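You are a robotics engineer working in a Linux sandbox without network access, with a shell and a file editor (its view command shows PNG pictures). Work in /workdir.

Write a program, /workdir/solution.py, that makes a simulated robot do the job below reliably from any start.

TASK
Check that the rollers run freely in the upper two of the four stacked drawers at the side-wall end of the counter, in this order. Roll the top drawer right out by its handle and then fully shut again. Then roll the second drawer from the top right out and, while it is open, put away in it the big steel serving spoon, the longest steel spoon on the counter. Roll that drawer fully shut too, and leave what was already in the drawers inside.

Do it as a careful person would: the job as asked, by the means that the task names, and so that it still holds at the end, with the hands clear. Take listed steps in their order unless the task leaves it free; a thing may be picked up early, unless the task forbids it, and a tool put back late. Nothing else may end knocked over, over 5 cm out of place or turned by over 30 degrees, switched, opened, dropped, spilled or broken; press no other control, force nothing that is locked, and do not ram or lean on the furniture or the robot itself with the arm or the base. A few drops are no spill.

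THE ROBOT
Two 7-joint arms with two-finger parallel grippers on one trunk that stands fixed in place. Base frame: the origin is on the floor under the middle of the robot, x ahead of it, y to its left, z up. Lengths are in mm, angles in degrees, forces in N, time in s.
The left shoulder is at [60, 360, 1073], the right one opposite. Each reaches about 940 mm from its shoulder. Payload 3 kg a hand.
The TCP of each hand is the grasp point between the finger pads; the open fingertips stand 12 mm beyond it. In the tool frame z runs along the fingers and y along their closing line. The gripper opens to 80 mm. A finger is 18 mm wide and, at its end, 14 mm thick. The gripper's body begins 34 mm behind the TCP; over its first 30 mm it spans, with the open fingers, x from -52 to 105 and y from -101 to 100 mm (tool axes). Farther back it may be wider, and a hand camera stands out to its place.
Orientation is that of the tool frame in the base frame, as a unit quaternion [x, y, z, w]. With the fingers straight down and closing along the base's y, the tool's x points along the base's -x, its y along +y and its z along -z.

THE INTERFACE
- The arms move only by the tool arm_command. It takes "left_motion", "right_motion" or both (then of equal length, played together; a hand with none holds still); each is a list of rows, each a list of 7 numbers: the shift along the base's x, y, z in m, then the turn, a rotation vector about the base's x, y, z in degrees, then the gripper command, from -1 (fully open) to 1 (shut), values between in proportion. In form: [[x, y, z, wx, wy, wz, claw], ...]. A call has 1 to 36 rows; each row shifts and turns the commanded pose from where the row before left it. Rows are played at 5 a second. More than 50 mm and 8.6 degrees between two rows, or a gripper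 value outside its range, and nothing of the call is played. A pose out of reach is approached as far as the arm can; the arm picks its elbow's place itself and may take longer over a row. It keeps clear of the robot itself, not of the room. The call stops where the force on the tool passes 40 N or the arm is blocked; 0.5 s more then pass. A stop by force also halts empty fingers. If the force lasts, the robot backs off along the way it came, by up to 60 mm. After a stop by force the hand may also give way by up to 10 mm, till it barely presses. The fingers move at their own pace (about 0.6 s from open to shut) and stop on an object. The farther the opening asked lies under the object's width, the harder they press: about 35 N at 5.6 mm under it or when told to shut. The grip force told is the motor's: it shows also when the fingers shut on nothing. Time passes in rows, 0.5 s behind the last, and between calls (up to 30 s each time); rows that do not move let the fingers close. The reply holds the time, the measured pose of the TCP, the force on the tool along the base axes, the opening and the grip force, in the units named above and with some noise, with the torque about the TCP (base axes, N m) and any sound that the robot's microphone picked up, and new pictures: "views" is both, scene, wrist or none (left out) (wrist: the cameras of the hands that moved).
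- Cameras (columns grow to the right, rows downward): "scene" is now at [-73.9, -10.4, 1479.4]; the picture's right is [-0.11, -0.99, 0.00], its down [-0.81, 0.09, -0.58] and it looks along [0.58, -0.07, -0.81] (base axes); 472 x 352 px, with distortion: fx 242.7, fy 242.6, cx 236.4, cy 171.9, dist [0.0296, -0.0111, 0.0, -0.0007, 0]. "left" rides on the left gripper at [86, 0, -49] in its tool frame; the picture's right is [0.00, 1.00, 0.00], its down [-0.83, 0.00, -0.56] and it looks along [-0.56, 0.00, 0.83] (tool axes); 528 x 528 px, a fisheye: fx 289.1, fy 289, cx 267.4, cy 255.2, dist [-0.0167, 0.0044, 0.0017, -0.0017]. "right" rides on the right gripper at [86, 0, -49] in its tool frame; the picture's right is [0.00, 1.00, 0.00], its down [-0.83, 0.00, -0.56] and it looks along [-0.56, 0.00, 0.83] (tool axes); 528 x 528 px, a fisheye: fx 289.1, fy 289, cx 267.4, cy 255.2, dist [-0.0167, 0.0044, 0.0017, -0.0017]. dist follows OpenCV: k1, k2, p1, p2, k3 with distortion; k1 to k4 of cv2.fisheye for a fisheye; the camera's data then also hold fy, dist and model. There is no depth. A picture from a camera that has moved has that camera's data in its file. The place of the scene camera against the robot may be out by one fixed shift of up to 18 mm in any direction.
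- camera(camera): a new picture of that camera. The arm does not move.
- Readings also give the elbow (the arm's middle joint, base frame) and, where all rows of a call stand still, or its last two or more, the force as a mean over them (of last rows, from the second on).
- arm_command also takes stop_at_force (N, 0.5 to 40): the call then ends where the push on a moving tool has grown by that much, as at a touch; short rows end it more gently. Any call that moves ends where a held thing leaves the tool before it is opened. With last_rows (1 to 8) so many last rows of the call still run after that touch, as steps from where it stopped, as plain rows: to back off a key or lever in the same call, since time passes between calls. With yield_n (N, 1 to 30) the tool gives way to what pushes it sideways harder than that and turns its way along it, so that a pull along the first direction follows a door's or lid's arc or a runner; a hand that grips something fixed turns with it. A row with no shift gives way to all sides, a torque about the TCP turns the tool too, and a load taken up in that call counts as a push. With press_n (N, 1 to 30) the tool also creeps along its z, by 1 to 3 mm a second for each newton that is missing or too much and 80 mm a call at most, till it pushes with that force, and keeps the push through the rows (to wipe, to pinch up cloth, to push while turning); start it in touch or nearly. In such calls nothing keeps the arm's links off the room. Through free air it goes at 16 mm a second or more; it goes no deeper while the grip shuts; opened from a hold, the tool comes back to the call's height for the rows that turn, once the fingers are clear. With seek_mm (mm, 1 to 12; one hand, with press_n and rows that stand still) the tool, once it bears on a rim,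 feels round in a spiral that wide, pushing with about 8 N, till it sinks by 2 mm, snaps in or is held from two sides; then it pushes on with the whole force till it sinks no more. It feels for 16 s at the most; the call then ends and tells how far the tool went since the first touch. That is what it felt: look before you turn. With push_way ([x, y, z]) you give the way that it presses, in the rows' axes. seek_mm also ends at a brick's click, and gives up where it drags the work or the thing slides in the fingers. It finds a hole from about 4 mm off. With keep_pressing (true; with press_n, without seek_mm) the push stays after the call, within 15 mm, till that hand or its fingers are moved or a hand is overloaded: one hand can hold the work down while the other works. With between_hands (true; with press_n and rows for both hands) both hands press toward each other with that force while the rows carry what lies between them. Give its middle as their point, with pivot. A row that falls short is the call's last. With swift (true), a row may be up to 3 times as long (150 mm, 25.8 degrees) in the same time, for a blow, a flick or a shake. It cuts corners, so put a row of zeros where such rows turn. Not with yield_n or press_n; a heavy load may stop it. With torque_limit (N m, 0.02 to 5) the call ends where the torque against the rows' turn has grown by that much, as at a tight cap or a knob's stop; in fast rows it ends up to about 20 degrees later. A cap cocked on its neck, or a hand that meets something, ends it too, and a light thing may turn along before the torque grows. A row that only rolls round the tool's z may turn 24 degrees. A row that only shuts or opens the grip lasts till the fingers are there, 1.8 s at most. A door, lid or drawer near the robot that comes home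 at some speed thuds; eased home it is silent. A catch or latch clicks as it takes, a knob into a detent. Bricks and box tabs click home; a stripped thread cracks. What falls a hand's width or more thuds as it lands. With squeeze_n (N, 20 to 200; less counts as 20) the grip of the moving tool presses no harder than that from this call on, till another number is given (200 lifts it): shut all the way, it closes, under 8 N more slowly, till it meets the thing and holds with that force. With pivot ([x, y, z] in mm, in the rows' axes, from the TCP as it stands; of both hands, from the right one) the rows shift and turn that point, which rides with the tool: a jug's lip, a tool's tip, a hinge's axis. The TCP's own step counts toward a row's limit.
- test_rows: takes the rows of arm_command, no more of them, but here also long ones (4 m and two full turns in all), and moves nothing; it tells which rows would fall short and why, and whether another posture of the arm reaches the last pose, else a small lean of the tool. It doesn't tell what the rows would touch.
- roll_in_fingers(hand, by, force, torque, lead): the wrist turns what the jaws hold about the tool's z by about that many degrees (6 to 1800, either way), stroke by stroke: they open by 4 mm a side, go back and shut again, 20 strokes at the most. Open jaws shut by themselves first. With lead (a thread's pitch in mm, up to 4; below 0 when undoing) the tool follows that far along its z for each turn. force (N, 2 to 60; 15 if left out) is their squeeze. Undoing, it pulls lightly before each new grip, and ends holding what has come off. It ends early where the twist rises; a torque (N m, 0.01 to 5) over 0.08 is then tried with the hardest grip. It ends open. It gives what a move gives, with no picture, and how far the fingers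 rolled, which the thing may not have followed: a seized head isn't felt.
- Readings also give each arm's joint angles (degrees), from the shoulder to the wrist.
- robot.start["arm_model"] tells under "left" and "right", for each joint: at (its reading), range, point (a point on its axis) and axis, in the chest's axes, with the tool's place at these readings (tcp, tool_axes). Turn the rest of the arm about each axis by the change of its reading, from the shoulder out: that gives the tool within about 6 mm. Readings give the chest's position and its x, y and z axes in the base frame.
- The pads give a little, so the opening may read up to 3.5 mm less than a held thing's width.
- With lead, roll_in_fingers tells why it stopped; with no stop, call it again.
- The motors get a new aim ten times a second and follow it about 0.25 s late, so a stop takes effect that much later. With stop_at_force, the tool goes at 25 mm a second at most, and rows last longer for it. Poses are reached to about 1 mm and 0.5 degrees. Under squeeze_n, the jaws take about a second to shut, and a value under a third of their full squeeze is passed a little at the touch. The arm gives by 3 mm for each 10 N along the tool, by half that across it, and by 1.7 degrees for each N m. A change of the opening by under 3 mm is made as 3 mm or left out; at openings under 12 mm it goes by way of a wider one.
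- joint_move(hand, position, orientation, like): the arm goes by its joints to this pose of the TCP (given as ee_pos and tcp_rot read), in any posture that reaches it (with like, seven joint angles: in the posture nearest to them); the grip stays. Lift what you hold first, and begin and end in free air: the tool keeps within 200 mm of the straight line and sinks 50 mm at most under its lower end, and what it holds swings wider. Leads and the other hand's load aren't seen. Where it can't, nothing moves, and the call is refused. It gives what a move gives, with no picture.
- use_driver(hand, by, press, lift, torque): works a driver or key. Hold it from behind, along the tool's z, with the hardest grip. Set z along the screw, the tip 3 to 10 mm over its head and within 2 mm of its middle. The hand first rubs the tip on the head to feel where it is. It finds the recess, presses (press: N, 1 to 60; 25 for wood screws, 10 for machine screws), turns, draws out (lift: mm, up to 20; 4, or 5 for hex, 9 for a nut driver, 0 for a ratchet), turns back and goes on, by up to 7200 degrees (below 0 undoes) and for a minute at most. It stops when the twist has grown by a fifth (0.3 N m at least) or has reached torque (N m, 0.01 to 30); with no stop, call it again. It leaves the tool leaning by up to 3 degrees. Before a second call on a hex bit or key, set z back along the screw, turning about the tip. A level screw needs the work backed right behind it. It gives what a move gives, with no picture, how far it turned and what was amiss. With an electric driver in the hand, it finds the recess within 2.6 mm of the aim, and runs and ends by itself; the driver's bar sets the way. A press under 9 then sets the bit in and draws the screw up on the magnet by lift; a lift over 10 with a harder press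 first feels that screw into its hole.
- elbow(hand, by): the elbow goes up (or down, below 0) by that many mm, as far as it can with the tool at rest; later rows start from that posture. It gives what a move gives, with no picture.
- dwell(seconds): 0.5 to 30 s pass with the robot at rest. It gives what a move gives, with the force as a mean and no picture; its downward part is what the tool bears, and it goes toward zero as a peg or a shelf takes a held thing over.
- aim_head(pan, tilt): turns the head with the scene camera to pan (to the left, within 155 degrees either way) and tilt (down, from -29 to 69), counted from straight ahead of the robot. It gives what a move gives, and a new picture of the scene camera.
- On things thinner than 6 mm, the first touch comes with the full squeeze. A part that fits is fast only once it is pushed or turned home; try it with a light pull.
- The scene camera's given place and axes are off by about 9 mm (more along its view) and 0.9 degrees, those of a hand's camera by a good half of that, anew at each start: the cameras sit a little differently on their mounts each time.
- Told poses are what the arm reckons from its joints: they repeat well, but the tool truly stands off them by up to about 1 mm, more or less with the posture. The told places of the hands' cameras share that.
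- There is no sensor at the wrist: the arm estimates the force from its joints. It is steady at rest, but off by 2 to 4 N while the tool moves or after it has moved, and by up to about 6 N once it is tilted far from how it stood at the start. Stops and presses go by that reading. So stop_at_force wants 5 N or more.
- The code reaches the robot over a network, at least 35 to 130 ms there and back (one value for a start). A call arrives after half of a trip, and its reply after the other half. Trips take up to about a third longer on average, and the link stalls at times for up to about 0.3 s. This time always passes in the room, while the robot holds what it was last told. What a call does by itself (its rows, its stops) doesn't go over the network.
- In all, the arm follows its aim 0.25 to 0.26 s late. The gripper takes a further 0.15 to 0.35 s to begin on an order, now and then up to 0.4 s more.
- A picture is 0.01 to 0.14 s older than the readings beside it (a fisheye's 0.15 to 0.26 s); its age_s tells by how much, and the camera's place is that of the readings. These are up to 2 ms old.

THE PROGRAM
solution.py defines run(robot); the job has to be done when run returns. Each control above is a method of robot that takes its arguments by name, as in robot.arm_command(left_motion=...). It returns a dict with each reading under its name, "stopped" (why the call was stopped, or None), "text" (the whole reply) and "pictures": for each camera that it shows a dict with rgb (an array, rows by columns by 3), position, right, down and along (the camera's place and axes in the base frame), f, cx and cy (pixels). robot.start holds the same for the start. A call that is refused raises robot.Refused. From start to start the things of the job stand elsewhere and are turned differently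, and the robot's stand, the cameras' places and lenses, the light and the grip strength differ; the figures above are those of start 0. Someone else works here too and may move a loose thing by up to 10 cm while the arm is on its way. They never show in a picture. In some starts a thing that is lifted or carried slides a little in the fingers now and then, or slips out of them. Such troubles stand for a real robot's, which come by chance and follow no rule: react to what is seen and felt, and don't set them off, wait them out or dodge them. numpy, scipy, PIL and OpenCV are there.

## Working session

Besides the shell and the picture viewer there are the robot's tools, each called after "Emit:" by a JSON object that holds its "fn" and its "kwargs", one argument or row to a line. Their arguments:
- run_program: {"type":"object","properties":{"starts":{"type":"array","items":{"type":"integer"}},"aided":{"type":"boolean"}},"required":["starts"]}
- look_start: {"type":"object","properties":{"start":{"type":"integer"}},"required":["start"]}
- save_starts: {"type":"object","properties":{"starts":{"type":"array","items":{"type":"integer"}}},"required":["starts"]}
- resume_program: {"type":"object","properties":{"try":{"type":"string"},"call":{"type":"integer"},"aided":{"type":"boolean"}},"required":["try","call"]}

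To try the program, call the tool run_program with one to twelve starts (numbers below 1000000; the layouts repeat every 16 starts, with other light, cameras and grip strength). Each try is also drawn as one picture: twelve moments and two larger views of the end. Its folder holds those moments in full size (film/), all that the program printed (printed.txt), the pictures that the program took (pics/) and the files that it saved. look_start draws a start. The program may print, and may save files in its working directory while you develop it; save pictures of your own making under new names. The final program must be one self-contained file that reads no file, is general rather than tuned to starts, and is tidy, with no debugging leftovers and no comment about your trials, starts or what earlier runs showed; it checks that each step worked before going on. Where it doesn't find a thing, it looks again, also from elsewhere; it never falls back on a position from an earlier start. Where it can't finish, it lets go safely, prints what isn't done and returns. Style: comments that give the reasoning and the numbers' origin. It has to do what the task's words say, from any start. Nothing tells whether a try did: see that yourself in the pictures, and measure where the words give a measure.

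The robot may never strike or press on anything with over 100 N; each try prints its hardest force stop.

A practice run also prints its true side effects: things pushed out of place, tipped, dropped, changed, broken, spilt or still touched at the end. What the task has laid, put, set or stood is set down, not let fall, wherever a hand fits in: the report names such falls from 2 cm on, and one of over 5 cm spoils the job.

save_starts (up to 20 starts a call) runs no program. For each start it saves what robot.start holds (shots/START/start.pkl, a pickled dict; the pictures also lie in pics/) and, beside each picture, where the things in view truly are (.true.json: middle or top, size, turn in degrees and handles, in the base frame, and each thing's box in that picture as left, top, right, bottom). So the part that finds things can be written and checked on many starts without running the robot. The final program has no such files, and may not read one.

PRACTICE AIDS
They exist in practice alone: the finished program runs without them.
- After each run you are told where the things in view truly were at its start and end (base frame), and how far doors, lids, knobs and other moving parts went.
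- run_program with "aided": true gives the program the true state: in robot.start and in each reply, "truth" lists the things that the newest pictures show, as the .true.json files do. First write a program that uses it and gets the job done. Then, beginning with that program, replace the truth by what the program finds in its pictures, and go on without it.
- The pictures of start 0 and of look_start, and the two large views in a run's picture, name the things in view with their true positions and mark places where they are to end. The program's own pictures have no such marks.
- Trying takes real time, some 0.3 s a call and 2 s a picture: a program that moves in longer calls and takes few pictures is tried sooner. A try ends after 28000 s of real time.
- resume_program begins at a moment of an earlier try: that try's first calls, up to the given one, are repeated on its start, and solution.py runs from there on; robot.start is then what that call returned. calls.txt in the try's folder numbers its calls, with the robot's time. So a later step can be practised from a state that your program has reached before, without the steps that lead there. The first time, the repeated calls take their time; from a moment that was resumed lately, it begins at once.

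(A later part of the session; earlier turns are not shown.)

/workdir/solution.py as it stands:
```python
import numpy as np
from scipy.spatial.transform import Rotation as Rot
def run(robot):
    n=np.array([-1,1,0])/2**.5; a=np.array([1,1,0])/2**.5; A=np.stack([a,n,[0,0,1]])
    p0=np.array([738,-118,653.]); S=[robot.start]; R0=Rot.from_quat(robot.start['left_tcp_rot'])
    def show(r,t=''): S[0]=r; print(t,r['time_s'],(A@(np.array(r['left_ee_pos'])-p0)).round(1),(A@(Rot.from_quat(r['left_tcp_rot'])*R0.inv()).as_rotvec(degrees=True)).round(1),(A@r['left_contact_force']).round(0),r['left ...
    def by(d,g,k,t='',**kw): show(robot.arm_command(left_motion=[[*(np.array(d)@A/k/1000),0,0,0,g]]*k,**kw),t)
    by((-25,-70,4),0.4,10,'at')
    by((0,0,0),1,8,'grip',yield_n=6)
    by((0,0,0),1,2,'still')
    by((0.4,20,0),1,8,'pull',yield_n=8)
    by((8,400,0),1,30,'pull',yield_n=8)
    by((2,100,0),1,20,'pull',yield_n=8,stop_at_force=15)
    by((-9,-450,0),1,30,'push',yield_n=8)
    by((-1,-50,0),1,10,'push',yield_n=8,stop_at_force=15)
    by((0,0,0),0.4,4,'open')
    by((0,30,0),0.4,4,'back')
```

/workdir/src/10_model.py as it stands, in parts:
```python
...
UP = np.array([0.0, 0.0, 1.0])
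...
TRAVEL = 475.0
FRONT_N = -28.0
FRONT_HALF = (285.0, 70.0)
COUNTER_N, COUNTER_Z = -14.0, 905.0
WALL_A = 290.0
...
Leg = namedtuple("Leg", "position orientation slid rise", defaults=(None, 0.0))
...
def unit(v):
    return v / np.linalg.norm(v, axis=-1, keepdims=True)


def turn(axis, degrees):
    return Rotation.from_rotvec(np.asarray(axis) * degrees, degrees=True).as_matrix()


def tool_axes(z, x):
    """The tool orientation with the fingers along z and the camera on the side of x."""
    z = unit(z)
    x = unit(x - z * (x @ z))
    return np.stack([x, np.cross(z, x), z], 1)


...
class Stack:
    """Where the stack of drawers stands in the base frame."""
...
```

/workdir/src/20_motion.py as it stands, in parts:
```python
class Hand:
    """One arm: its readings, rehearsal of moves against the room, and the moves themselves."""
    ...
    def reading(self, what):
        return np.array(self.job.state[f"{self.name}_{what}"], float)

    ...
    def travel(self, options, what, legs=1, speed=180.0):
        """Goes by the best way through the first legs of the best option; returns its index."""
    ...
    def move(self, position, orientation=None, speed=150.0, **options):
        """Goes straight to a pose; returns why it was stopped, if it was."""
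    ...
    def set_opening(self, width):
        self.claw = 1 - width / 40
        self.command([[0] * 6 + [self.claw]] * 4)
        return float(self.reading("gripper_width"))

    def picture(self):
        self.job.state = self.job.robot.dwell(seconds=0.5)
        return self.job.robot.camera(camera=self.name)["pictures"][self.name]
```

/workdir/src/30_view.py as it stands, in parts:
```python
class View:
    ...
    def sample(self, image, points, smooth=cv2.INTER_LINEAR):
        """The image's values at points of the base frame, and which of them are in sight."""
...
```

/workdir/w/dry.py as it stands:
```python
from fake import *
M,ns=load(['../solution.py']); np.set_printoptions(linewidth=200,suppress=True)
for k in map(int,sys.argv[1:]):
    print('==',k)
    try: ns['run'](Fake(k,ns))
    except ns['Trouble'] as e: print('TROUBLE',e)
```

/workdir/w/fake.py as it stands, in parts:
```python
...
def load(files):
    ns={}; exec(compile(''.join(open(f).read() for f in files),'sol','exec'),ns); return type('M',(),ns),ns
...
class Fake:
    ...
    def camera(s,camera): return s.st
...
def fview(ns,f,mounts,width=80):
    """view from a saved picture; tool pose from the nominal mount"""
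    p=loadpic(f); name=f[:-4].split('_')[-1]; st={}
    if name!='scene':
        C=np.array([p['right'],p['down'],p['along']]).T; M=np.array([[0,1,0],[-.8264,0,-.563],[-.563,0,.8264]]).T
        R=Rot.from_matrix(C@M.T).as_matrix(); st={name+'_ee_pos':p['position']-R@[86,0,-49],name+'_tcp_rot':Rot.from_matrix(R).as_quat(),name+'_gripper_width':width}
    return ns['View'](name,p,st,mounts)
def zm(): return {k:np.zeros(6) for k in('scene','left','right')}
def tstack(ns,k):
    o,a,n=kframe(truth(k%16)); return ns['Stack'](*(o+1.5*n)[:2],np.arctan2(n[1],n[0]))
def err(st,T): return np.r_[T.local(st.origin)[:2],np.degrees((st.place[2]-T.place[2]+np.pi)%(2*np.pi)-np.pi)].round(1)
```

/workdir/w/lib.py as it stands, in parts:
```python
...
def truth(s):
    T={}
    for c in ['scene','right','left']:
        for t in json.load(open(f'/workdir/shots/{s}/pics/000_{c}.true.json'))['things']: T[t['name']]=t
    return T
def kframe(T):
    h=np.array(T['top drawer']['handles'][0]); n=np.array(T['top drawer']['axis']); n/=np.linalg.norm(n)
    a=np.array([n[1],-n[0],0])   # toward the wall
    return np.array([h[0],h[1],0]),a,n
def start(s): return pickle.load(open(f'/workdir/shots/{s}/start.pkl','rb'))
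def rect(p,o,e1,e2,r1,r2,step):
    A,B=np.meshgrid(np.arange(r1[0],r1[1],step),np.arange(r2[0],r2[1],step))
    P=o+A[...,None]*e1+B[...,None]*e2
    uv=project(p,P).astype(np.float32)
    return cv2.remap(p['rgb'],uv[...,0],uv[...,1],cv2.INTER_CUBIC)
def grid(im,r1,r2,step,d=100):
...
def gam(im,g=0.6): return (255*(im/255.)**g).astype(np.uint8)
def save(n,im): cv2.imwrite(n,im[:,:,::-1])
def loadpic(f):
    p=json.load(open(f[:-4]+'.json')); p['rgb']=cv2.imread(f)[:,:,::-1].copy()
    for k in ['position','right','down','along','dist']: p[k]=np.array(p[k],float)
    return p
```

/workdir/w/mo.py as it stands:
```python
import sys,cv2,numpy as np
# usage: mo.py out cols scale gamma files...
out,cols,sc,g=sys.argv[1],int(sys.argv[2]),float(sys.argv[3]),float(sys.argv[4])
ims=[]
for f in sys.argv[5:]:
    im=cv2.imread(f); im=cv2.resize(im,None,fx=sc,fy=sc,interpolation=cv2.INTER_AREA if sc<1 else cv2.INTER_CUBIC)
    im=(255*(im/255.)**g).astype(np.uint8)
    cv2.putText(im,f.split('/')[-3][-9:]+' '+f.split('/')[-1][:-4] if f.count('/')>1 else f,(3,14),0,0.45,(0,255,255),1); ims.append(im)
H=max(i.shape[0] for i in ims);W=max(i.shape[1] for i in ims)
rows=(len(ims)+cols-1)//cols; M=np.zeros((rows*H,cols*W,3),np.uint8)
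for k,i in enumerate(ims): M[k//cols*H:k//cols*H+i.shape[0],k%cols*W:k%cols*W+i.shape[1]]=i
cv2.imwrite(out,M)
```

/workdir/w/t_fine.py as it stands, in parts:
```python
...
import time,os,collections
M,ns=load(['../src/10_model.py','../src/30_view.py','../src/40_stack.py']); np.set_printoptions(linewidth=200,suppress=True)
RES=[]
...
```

View /workdir/w/o.png

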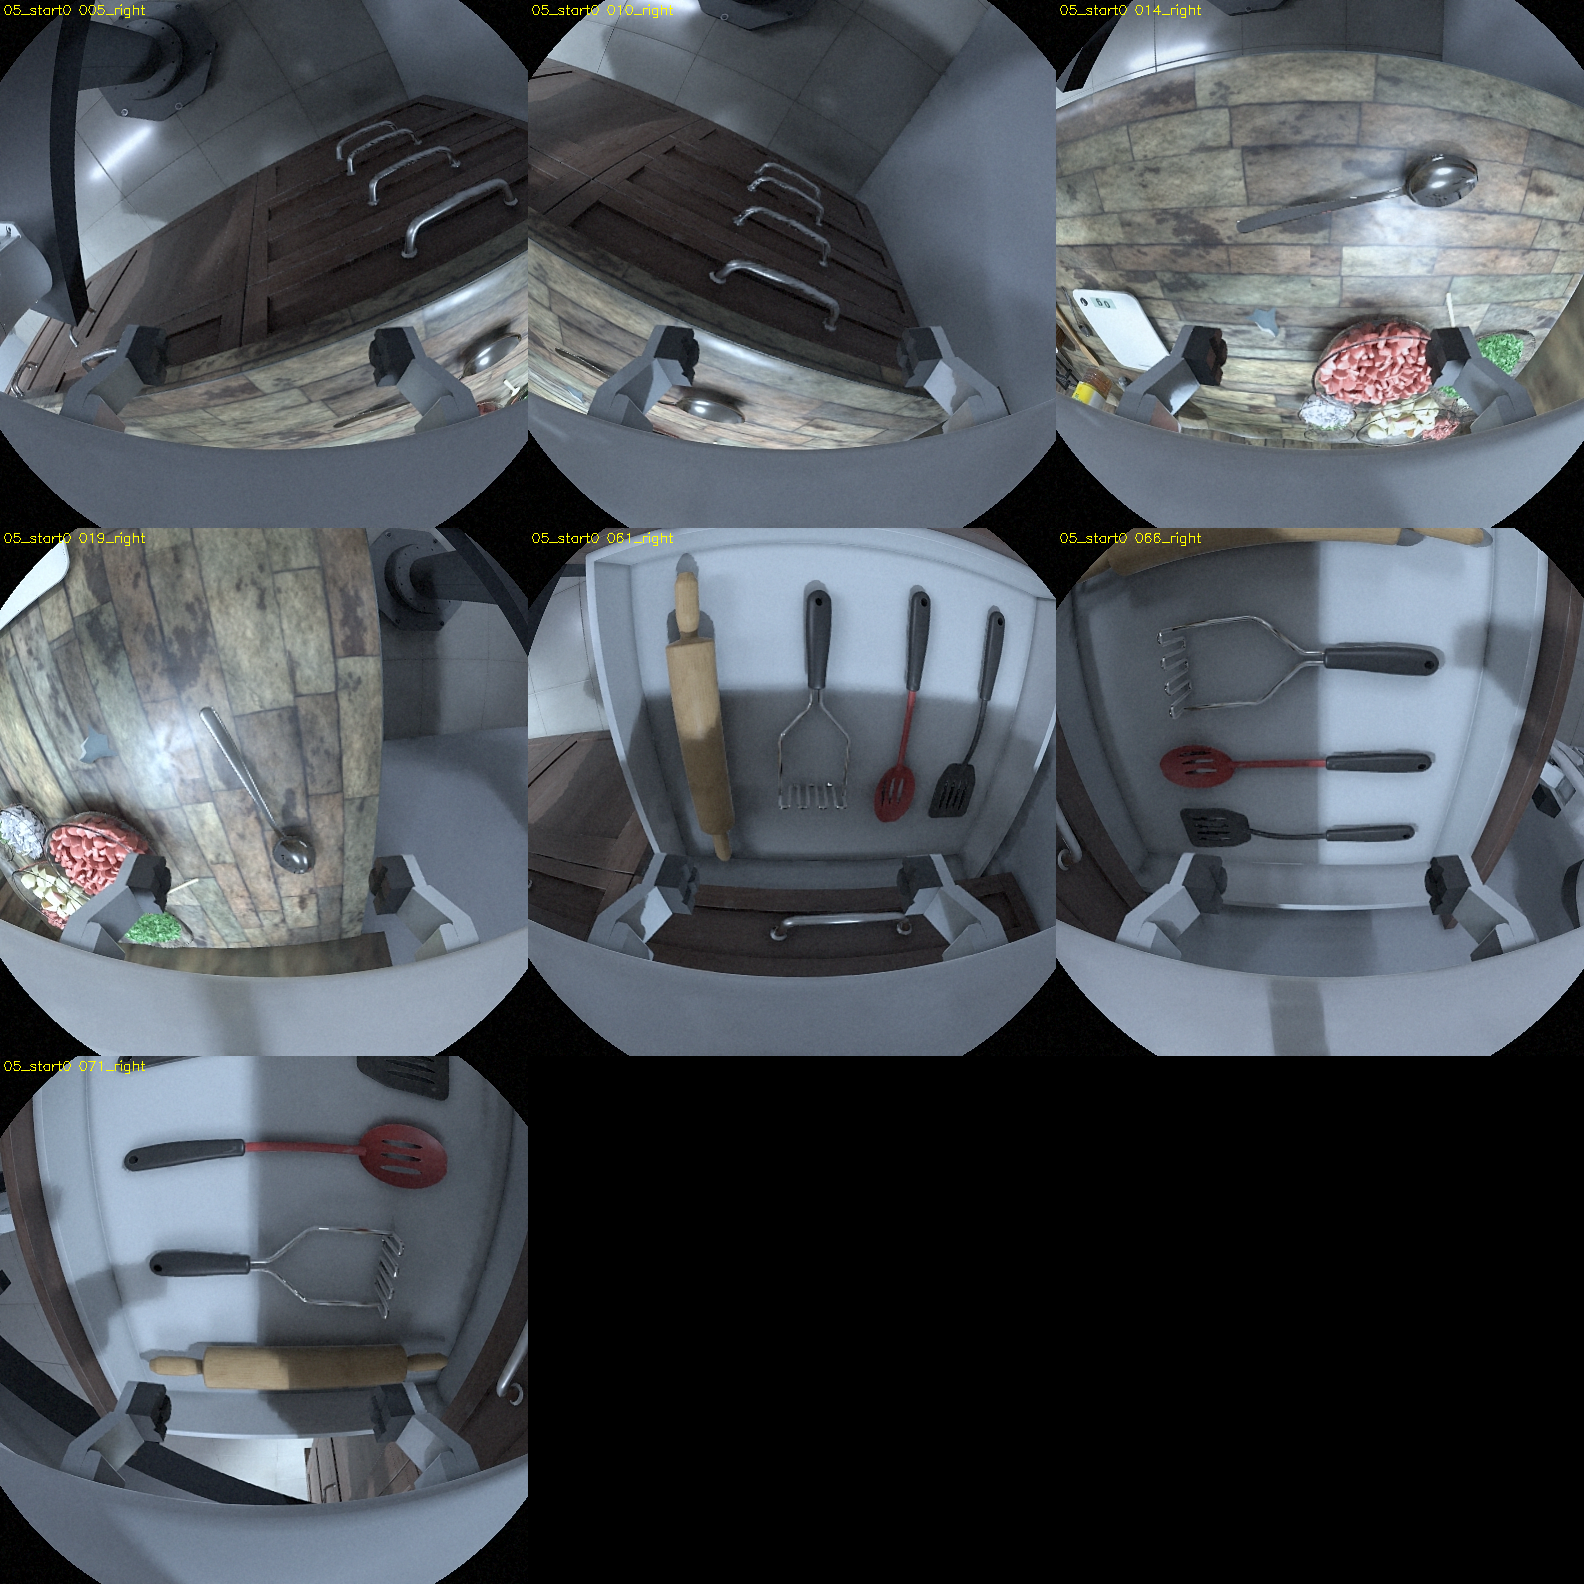

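```bash
cd /workdir/w && cat > r1.py <<'E'
from fake import *
ims=[]
for k in (0,1,2,5,7,8):
    o,a,n=kframe(truth(k)); F=sorted(glob.glob(f'../runs/005_start{k}/pics/*right.png'))
    row=[]
    for f in F[3:5]:
        p=loadpic(f); r1,r2=(-420,300),(-400,20)
        row.append(grid(rect(p,o+[0,0,912],a,n,r1,r2,1.0),r1,r2,1.0))
    ims.append(np.hstack(row))
save('o.png',np.vstack(ims[:3])); save('o2.png',np.vstack(ims[3:]))
E
python3 r1.py
```

```text
(no output)
```

View /workdir/w/o.png

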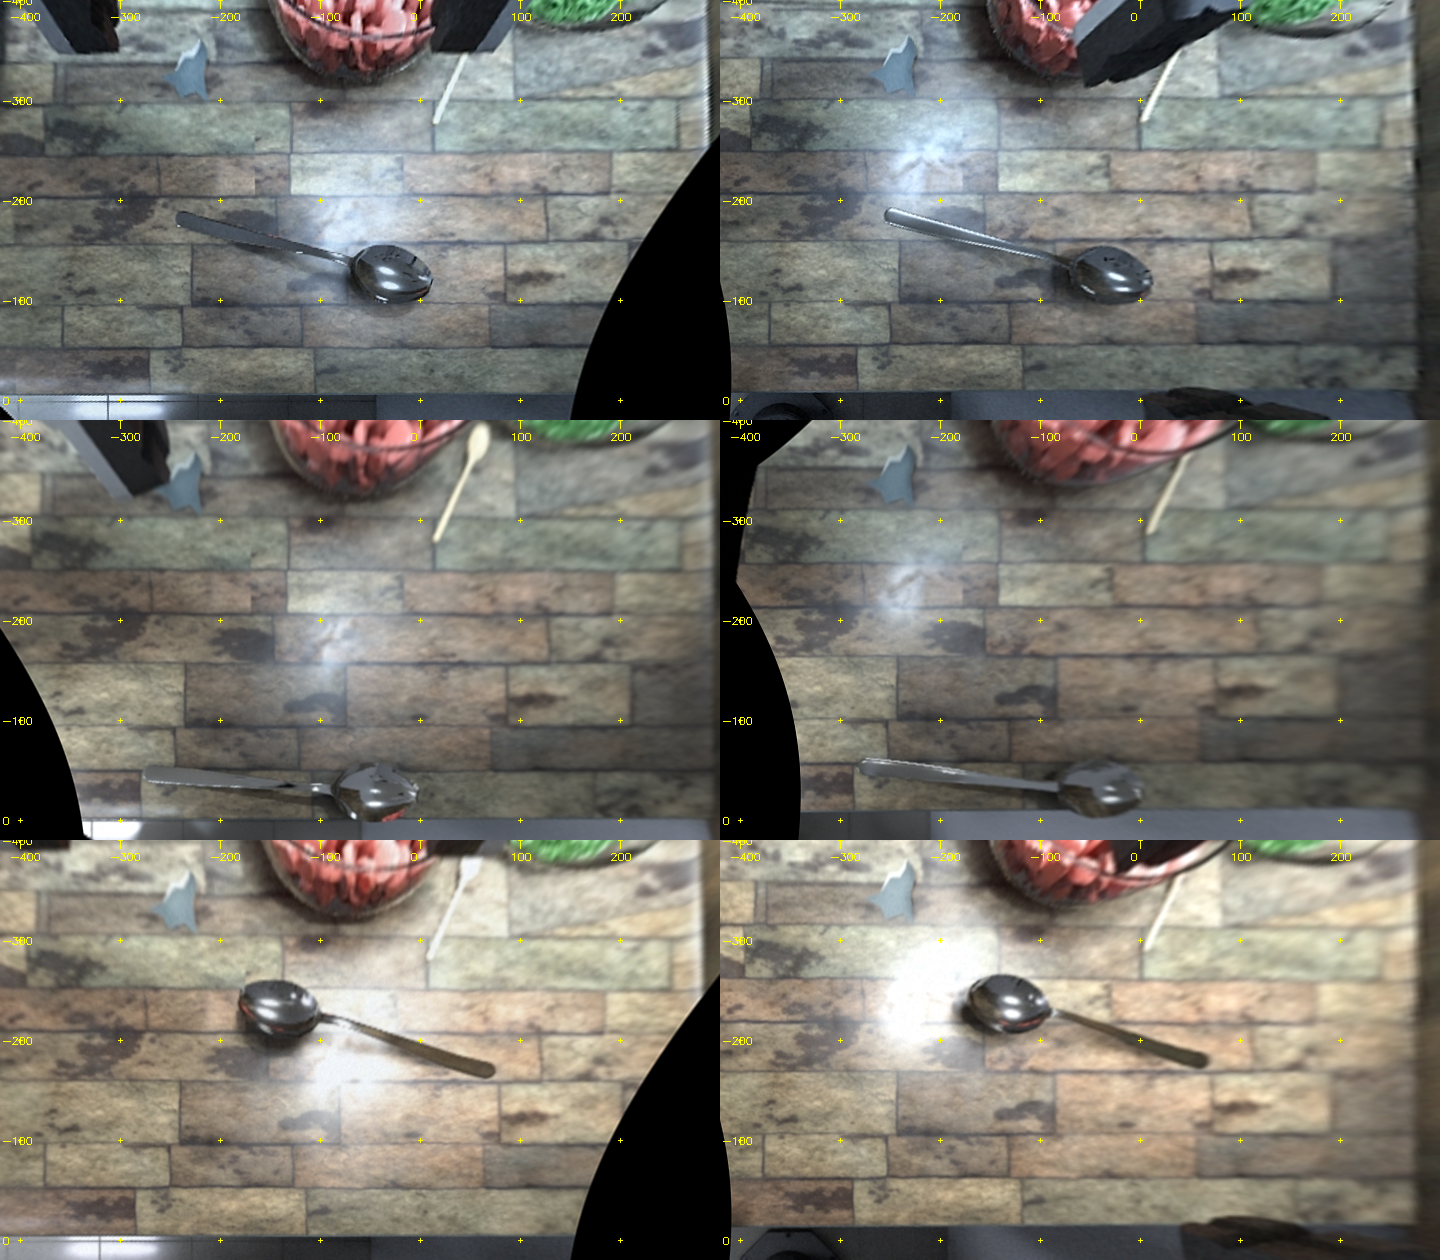

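View /workdir/w/o2.png

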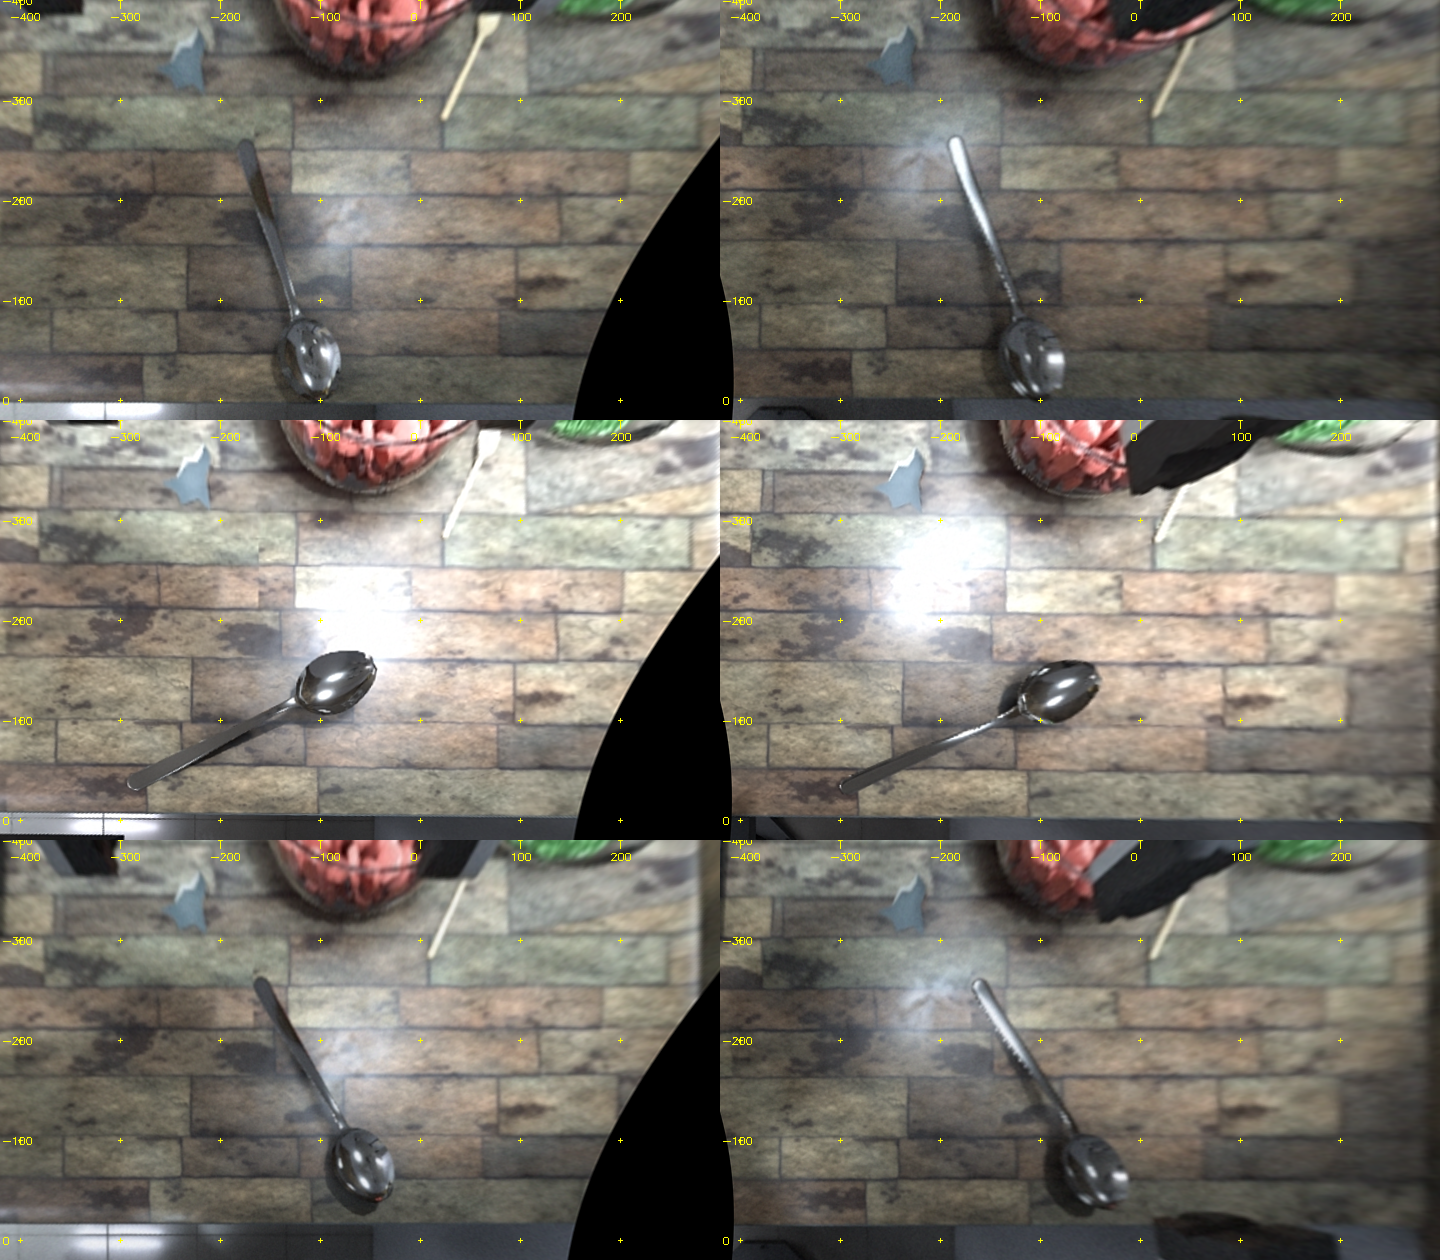

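```bash
cd /workdir/w && grep out ../runs/005_start*/log.txt | cut -c1-110; cat > r2.py <<'E'
from fake import *
ims=[]
for k in (0,7,8):
    o,a,n=kframe(truth(k)); F=sorted(glob.glob(f'../runs/005_start{k}/pics/*right.png'))
    row=[]
    for f in F[-3:]:
        p=loadpic(f); r1,r2=(-320,320),(-120,480)
        row.append(grid(gam(rect(p,o+[0,0,622],a,n,r1,r2,1.2),.8),r1,r2,1.2))
    ims.append(np.hstack(row))
save('o.png',np.vstack(ims))
E
python3 r2.py
```

```text
../runs/005_start0/log.txt:50.6 out 11.3 [np.float64(447.9625535217635), 0.0] stopped in row 9 (left hand): th
../runs/005_start0/log.txt:80.4 out 11.3 [0.0, np.float64(447.32615741869563)] stopped in row 10 (left hand): 
../runs/005_start1/log.txt:54.3 out 11.3 [np.float64(475.8932713786321), 0.0] stopped in row 12 (left hand): t
../runs/005_start1/log.txt:87.6 out 11.2 [0.0, np.float64(474.5497684943777)] stopped in row 12 (left hand): t
../runs/005_start2/log.txt:50.3 out 11.2 [np.float64(448.31610691235676), 0.0] stopped in row 9 (left hand): t
../runs/005_start2/log.txt:82.0 out 11.6 [0.0, np.float64(447.25544674057693)] stopped in row 10 (left hand): 
../runs/005_start5/log.txt:48.9 out 11.1 [np.float64(475.18616459744555), 0.0] stopped in row 11 (left hand): 
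../runs/005_start5/log.txt:75.0 out 11.5 [0.0, np.float64(120.64282451051068)] None [ 1.34350288  0.21213203 -
../runs/005_start7/log.txt:46.0 out 11.2 [np.float64(475.3), 0.0] stopped in row 11 (right hand): the force on
../runs/005_start7/log.txt:76.2 out 10.9 [0.0, np.float64(474.9)] stopped in row 12 (right hand): the force on
../runs/005_start8/log.txt:52.2 out 10.8 [np.float64(475.3275859536829), 0.0] stopped in row 11 (left hand): t
../runs/005_start8/log.txt:84.4 out 10.8 [0.0, np.float64(474.9740325630896)] stopped in row 12 (left hand): t
```

View /workdir/w/o.png

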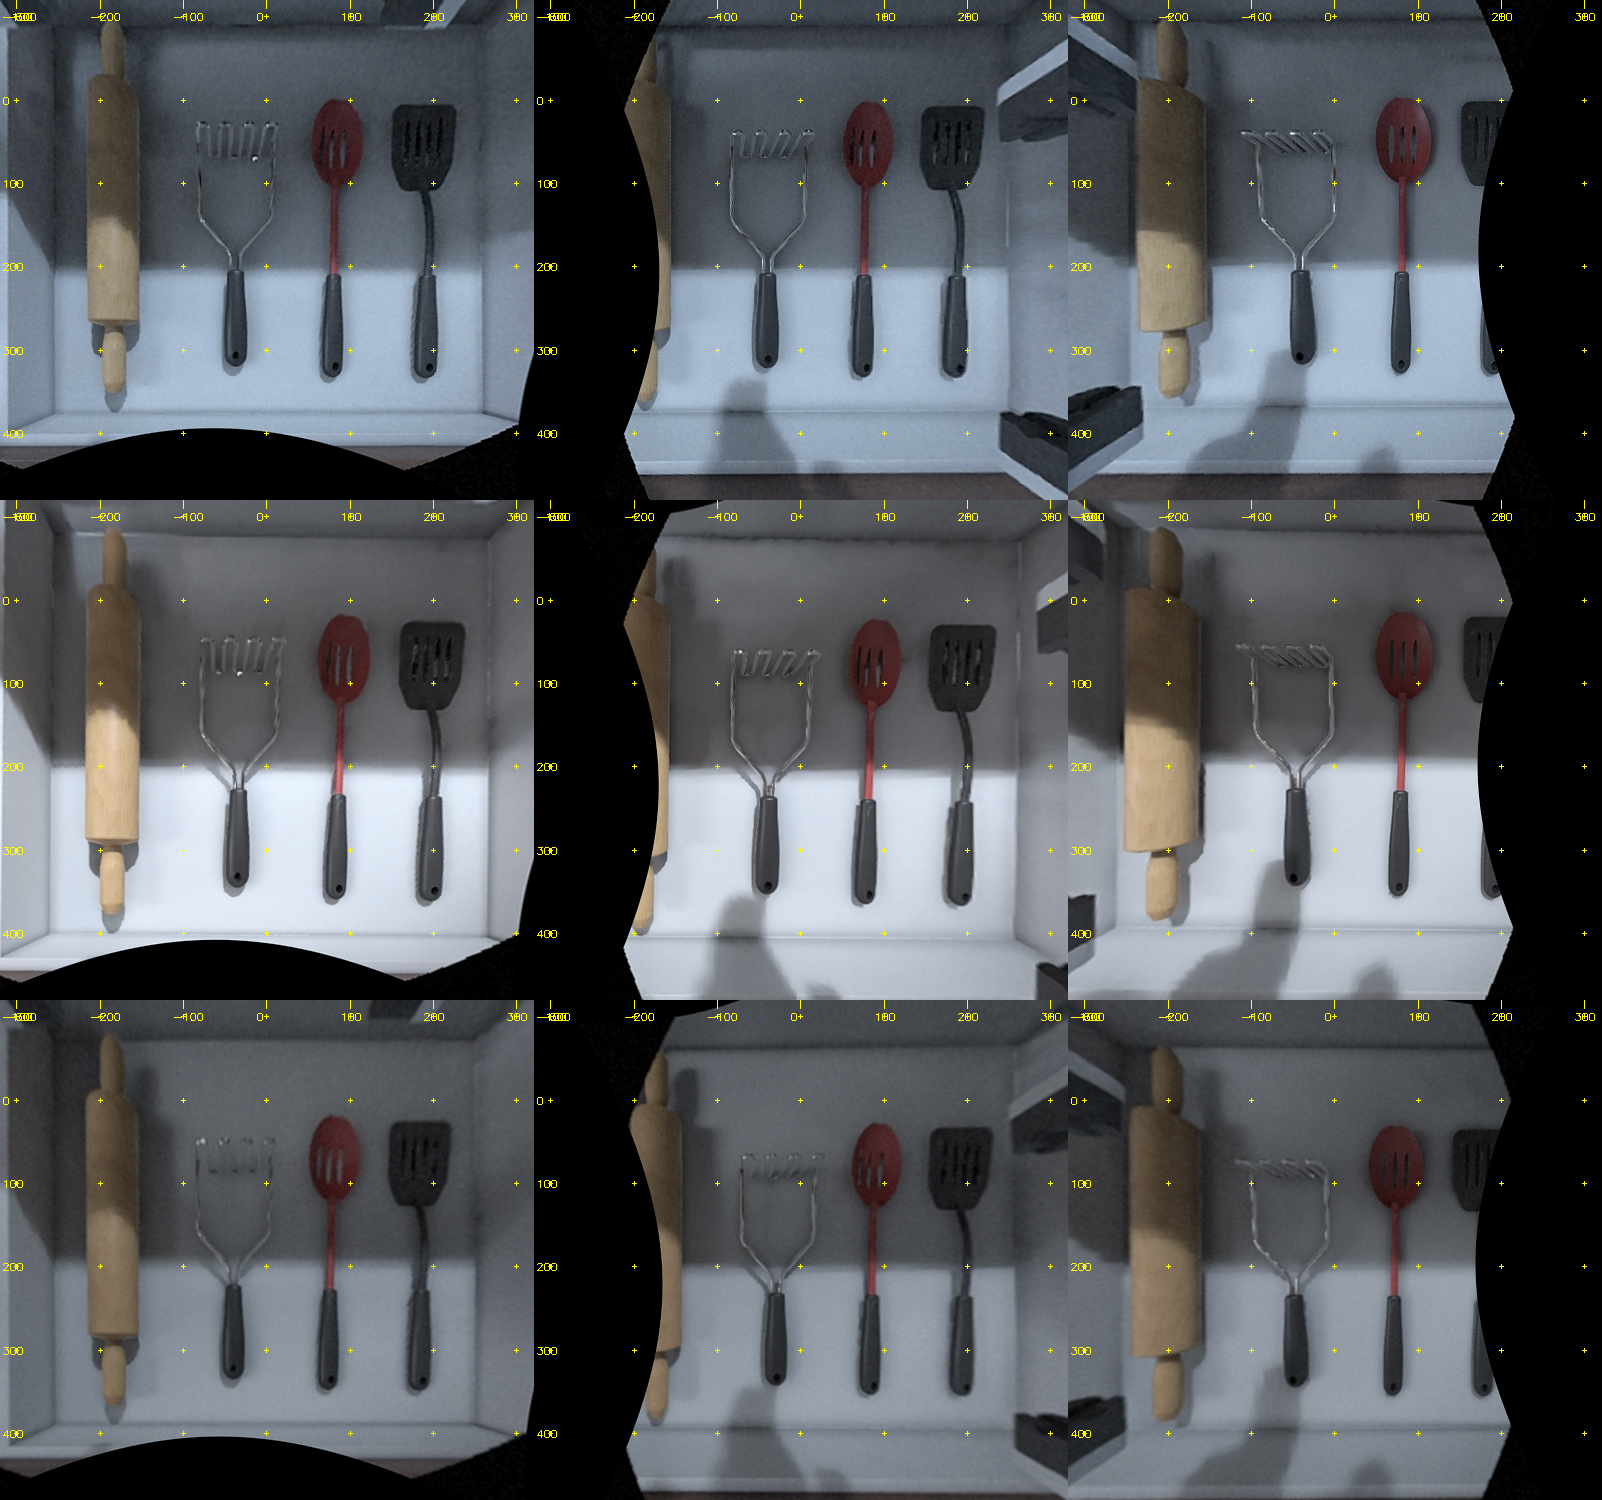

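```bash
cd /workdir && python3 - <<'E'
import re
s=open('src/10_model.py').read()
s=s.replace("FRONT_N = -28.0","FRONT_N = -24.0").replace("COUNTER_N, COUNTER_Z = -14.0, 905.0","COUNTER_N, COUNTER_Z = -10.0, 905.0")
open('src/10_model.py','w').write(s)
E
cat > w/exp_shape.py <<'E'


class Job:
    def __init__(self, robot):
        self.robot, self.state, self.slid = robot, robot.start, [0.0, 0.0]
        self.dice = np.random.default_rng(0)
        self.hands = {name: Hand(self, name) for name in ("left", "right")}

    def log(self, *a): print(self.state.get('time_s'), *a, file=open('log.txt', 'a'))

    def run(self):
        T = {t['name']: t for t in self.robot.start['truth']}
        h = np.array(T['top drawer']['handles'][0]); n = unit(np.array(T['top drawer']['axis']))
        st = self.stack = Stack(*(h + 1.5 * n)[:2], np.arctan2(n[1], n[0]))
        R = self.hands['right']
        sp = T['serving spoon']; c = np.array(sp['centre']); u = turn(UP, sp['yaw']) @ [1, 0, 0]; v = np.cross(UP, u)
        def look(target, d, dist, xs):
            o = []
            for x in xs:
                z = unit(d); xx = unit(x - z * (x @ z))
                Rt = tool_axes(.83 * z + .56 * xx, .83 * xx - .56 * z)
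                o.append((0, [Leg(target - dist * z - Rt @ [86, 0, -49], Rt)]))
            try:
                R.travel(o, 'look'); R.picture(); p = R.job.robot.camera(camera='right'); self.log([t for t in p['truth'] if 'spoon' in t['name']])
            except Trouble as e: self.log(e)
        look(c, -UP, 200, (v, -v))
        for side in (1, -1):
            R.travel([(0, [Leg(c + 150 * UP, tool_axes(-UP, side * v))])], 'x')
            R.move(c + 40 * UP - side * v * 0); R.picture()
            R.move(c + 40 * UP + side * v * 70); R.picture()
            R.move(c + 150 * UP)
        for side in (1, -1):
            try: R.travel([(0, [Leg(c + 150 * UP, tool_axes(-UP, side * u))])], 'x')
            except Trouble: continue
            R.picture(); R.move(c + 70 * UP); R.picture(); R.set_opening(40)
            s = R.move(c + 10 * UP); R.picture(); s = R.move(c - 10 * UP, speed=20, stop_at_force=6); self.log('touch', R.position, s, R.reading('contact_force'))
            R.move(R.position + 3 * UP); w = R.set_opening(0); self.log('w', w, R.reading('grasp_force'), R.position); R.picture()
            p = R.position
            self.log(R.move(p + 40 * UP, speed=80)); R.picture(); self.log(R.reading('gripper_width'), R.reading('contact_force'), R.reading('ft_torque'), [t for t in R.job.robot.camera(camera='right')['truth'] if 'spoon' in t['name']])
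            R.move(p + 5 * UP, speed=50); s = R.move(p - 10 * UP, speed=20, stop_at_force=6); self.log('down', R.position - p, s)
            R.set_opening(40); R.move(c + 150 * UP)


def run(robot):
    Job(robot).run()
E
cat src/10_model.py src/20_motion.py w/exp_shape.py > solution.py; cd w; python3 dry.py 0 2>&1 | tail -3
```

```text
== 0
```

Emit:
{"fn": "run_program", "kwargs": {
  "starts": [0],
  "aided": true
}}

```text
start 0: the program ran to its end; ended at 60 s after 47 calls; force stops 0; side effects: none; picture: runs/009_start0/film.png
truly, at the start (base frame, mm): top drawer middle [841.0, -222.0, 779.0], slid to 0.0 (shut 0.0, open 475.0); second drawer middle [841.0, -222.0, 635.0], slid to 0.0 (shut 0.0, open 475.0); serving spoon middle [688.0, -243.0, 916.0], turned 62.0 degrees
truly, at the end (base frame, mm): top drawer middle [841.0, -222.0, 779.0], slid to 0.0 (shut 0.0, open 475.0); second drawer middle [841.0, -222.0, 635.0], slid to 0.0 (shut 0.0, open 475.0); serving spoon middle [688.0, -242.0, 916.0], turned 62.0 degrees; carrot dish middle [914.0, -381.0, 937.0], turned -135.0 degrees; small wooden spoon middle [941.0, -260.0, 909.0], turned -22.0 degrees; fenugreek platter middle [1097.0, -267.0, 921.0], turned -135.0 degrees; potato chunk middle [1037.0, -479.0, 954.0], turned -133.0 degrees; onion bowl middle [967.0, -549.0, 930.0], turned -120.0 degrees
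truly, parts that move: top drawer slides from 0 (shut) to 475 (open) mm: 0 at the start, 0 to 0 on the way, 0 at the end; second drawer slides from 0 (shut) to 475 (open) mm: 0 at the start, 0 to 0 on the way, 0 at the end
```

```bash
cd /workdir && cat runs/009_start0/log.txt | cut -c1-330; ls runs/009_start0/pics/*right.png; python3 w/mo.py w/o.png 4 0.8 0.8 $(ls runs/009_start0/pics/*right.png | tail -n +3)
```

```text
0.0 plan right 1 merit 56 gap 124 slack 48 86 120
5.5 at look [-137. -113. 1027.] [  15.    5.    0.  126.  -47.   31. -100.] miss 0.3
6.6 [{'name': 'serving spoon', 'centre': [688.0, -243.0, 916.0], 'size': [268.0, 57.0, 21.0], 'yaw': 62.0, 'tilt': 0, 'foot_top_z': [905.0, 927.0], 'handles': [[671.0, -276.0, 915.0]]}, {'name': 'small wooden spoon', 'centre': [941.0, -260.0, 909.0], 'size': [125.0, 23.0, 9.0], 'yaw': -22.0, 'tilt': 14, 'foot_top_z': [902.0, 916
6.6 plan right 0 merit 56 gap 130 slack 48 58 120
13.1 at x [-123. -156. 1066.] [14. 16. -4. 98.  1. 67. 38.] miss 0.8
20.0 plan right 0 merit 56 gap 191 slack 70 58 120
25.9 at x [-124. -155. 1066.] [  -3.   17.   15.   98.   -5.   66. -138.] miss 0.4
32.6 plan right 0 merit 56 gap 191 slack 71 115 120
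37.4 at x [-124. -154. 1066.] [  7.  16.   4.  98.  -1.  66. -50.] miss 0.5
47.1 touch [ 688.  -243.2  917.1] stopped in row 5 (right hand): the force on the tool changed by as much as was asked; the commanded pose now lies on the row's line, as far along as the tool got [-0.9  1.6  0.4]
49.7 w 9.8 34.7 [ 688.  -243.3  920.4]
52.2 None
53.3 9.8 [-0.4  1.2 -2.8] [-0.08 -0.14  0.04] [{'name': 'serving spoon', 'centre': [688.0, -243.0, 955.0], 'size': [268.0, 57.0, 21.0], 'yaw': 62.0, 'tilt': 0, 'foot_top_z': [944.0, 967.0], 'handles': [[671.0, -276.0, 955.0]]}, {'name': 'small wooden spoon', 'centre': [941.0, -260.0, 909.0], 'size': [125.0, 23.0, 9.0], 'yaw': -2
56.4 down [0.1 0.4 0.2] stopped in row 4 (right hand): the force on the tool changed by as much as was asked; the commanded pose now lies on the row's line, as far along as the tool got
runs/009_start0/pics/000_right.png
runs/009_start0/pics/005_right.png
runs/009_start0/pics/006_right.png
runs/009_start0/pics/012_right.png
runs/009_start0/pics/016_right.png
runs/009_start0/pics/023_right.png
runs/009_start0/pics/026_right.png
runs/009_start0/pics/033_right.png
runs/009_start0/pics/036_right.png
runs/009_start0/pics/041_right.png
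runs/009_start0/pics/047_right.png
runs/009_start0/pics/050_right.png
runs/009_start0/pics/051_right.png
```

View /workdir/w/o.png

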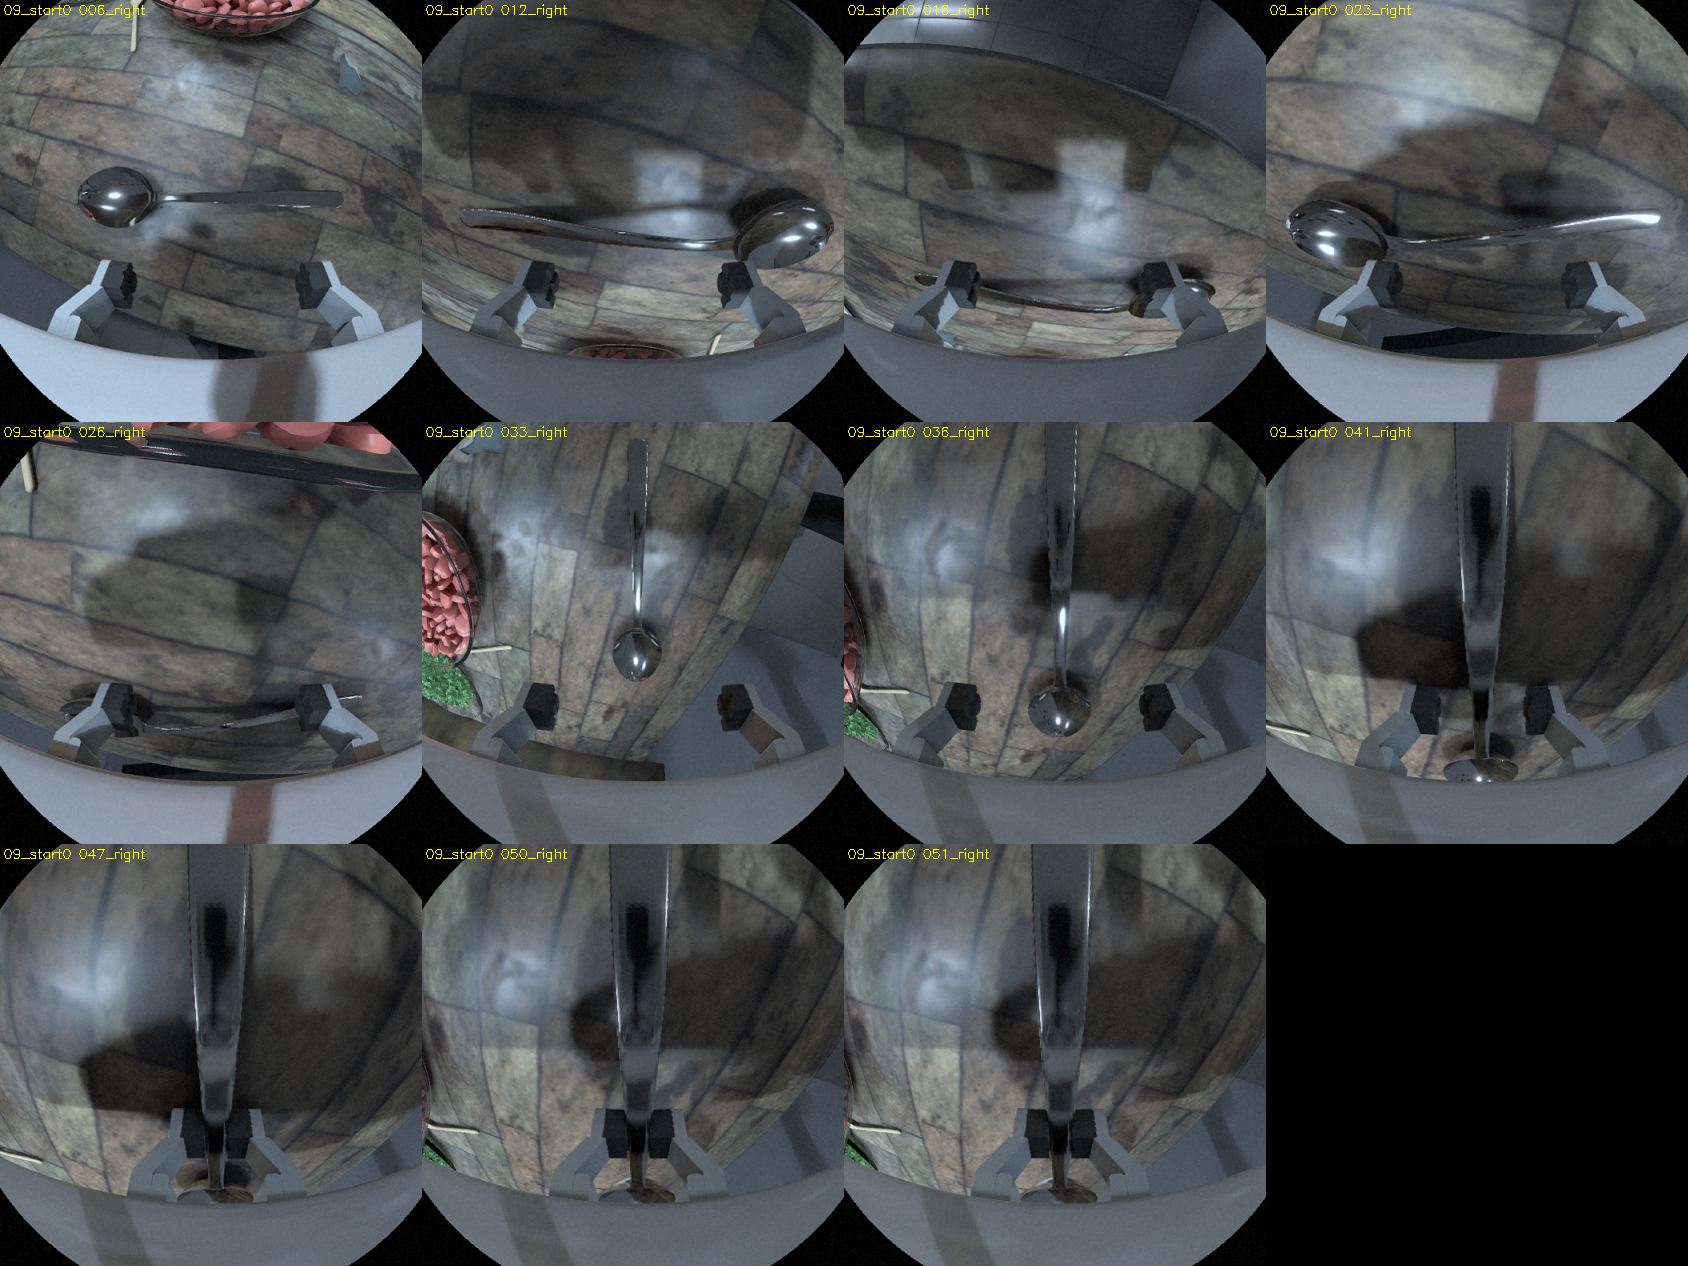

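```bash
cd /workdir/w && cat > r3.py <<'E'
from fake import *
M,ns=load(['../src/10_model.py','../src/30_view.py','../src/40_stack.py'])
k=0;F=sorted(glob.glob(f'../runs/005_start{k}/pics/*t.png'))[2:]; m=zm(); T=tstack(ns,k)
V=[fview(ns,F[i],m,80 if j<3 else 40) for j,i in enumerate([0,1,4,5,6])]
st,cnt=ns['fit_stack']([(v,(0,0)) for v in V],T,m); print(m,err(st,T))
c=np.array([688,-243,905.]); u=np.array([np.cos(np.radians(62)),np.sin(np.radians(62)),0]); v=np.cross([0,0,1],u); U=np.array([0,0,1.])
def R(n,o,e1,e2,r1,r2,s):
    w=fview(ns,f'../runs/009_start0/pics/{n}_right.png',m)
    A,B=np.meshgrid(np.arange(*r1,s),np.arange(*r2,s)); im,_=w.sample(w.rgb,o+A[...,None]*e1+B[...,None]*e2,cv2.INTER_CUBIC)
    return grid(gam(im.clip(0,255)),r1,r2,s,20)
r1=(-150,150)
ims=[R(n,c,u,-U,r1,(-45,20),.2) for n in('012','023')]+[R(n,c+U*z,u,v,r1,(-40,40),.2) for n,z in(('006',18),('033',18))]
save('o.png',np.vstack(ims))
E
python3 r3.py
```

```text
{'scene': array([0., 0., 0., 0., 0., 0.]), 'left': array([ 2.48821865, -0.75504267, -2.29907283, -0.06938109,  0.3300616 ,
        0.21419294]), 'right': array([-0.17162046,  2.19332275, -3.80042902, -0.21750392, -0.13251757,
       -0.30375047])} [-0.7  0.5  0. ]
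```

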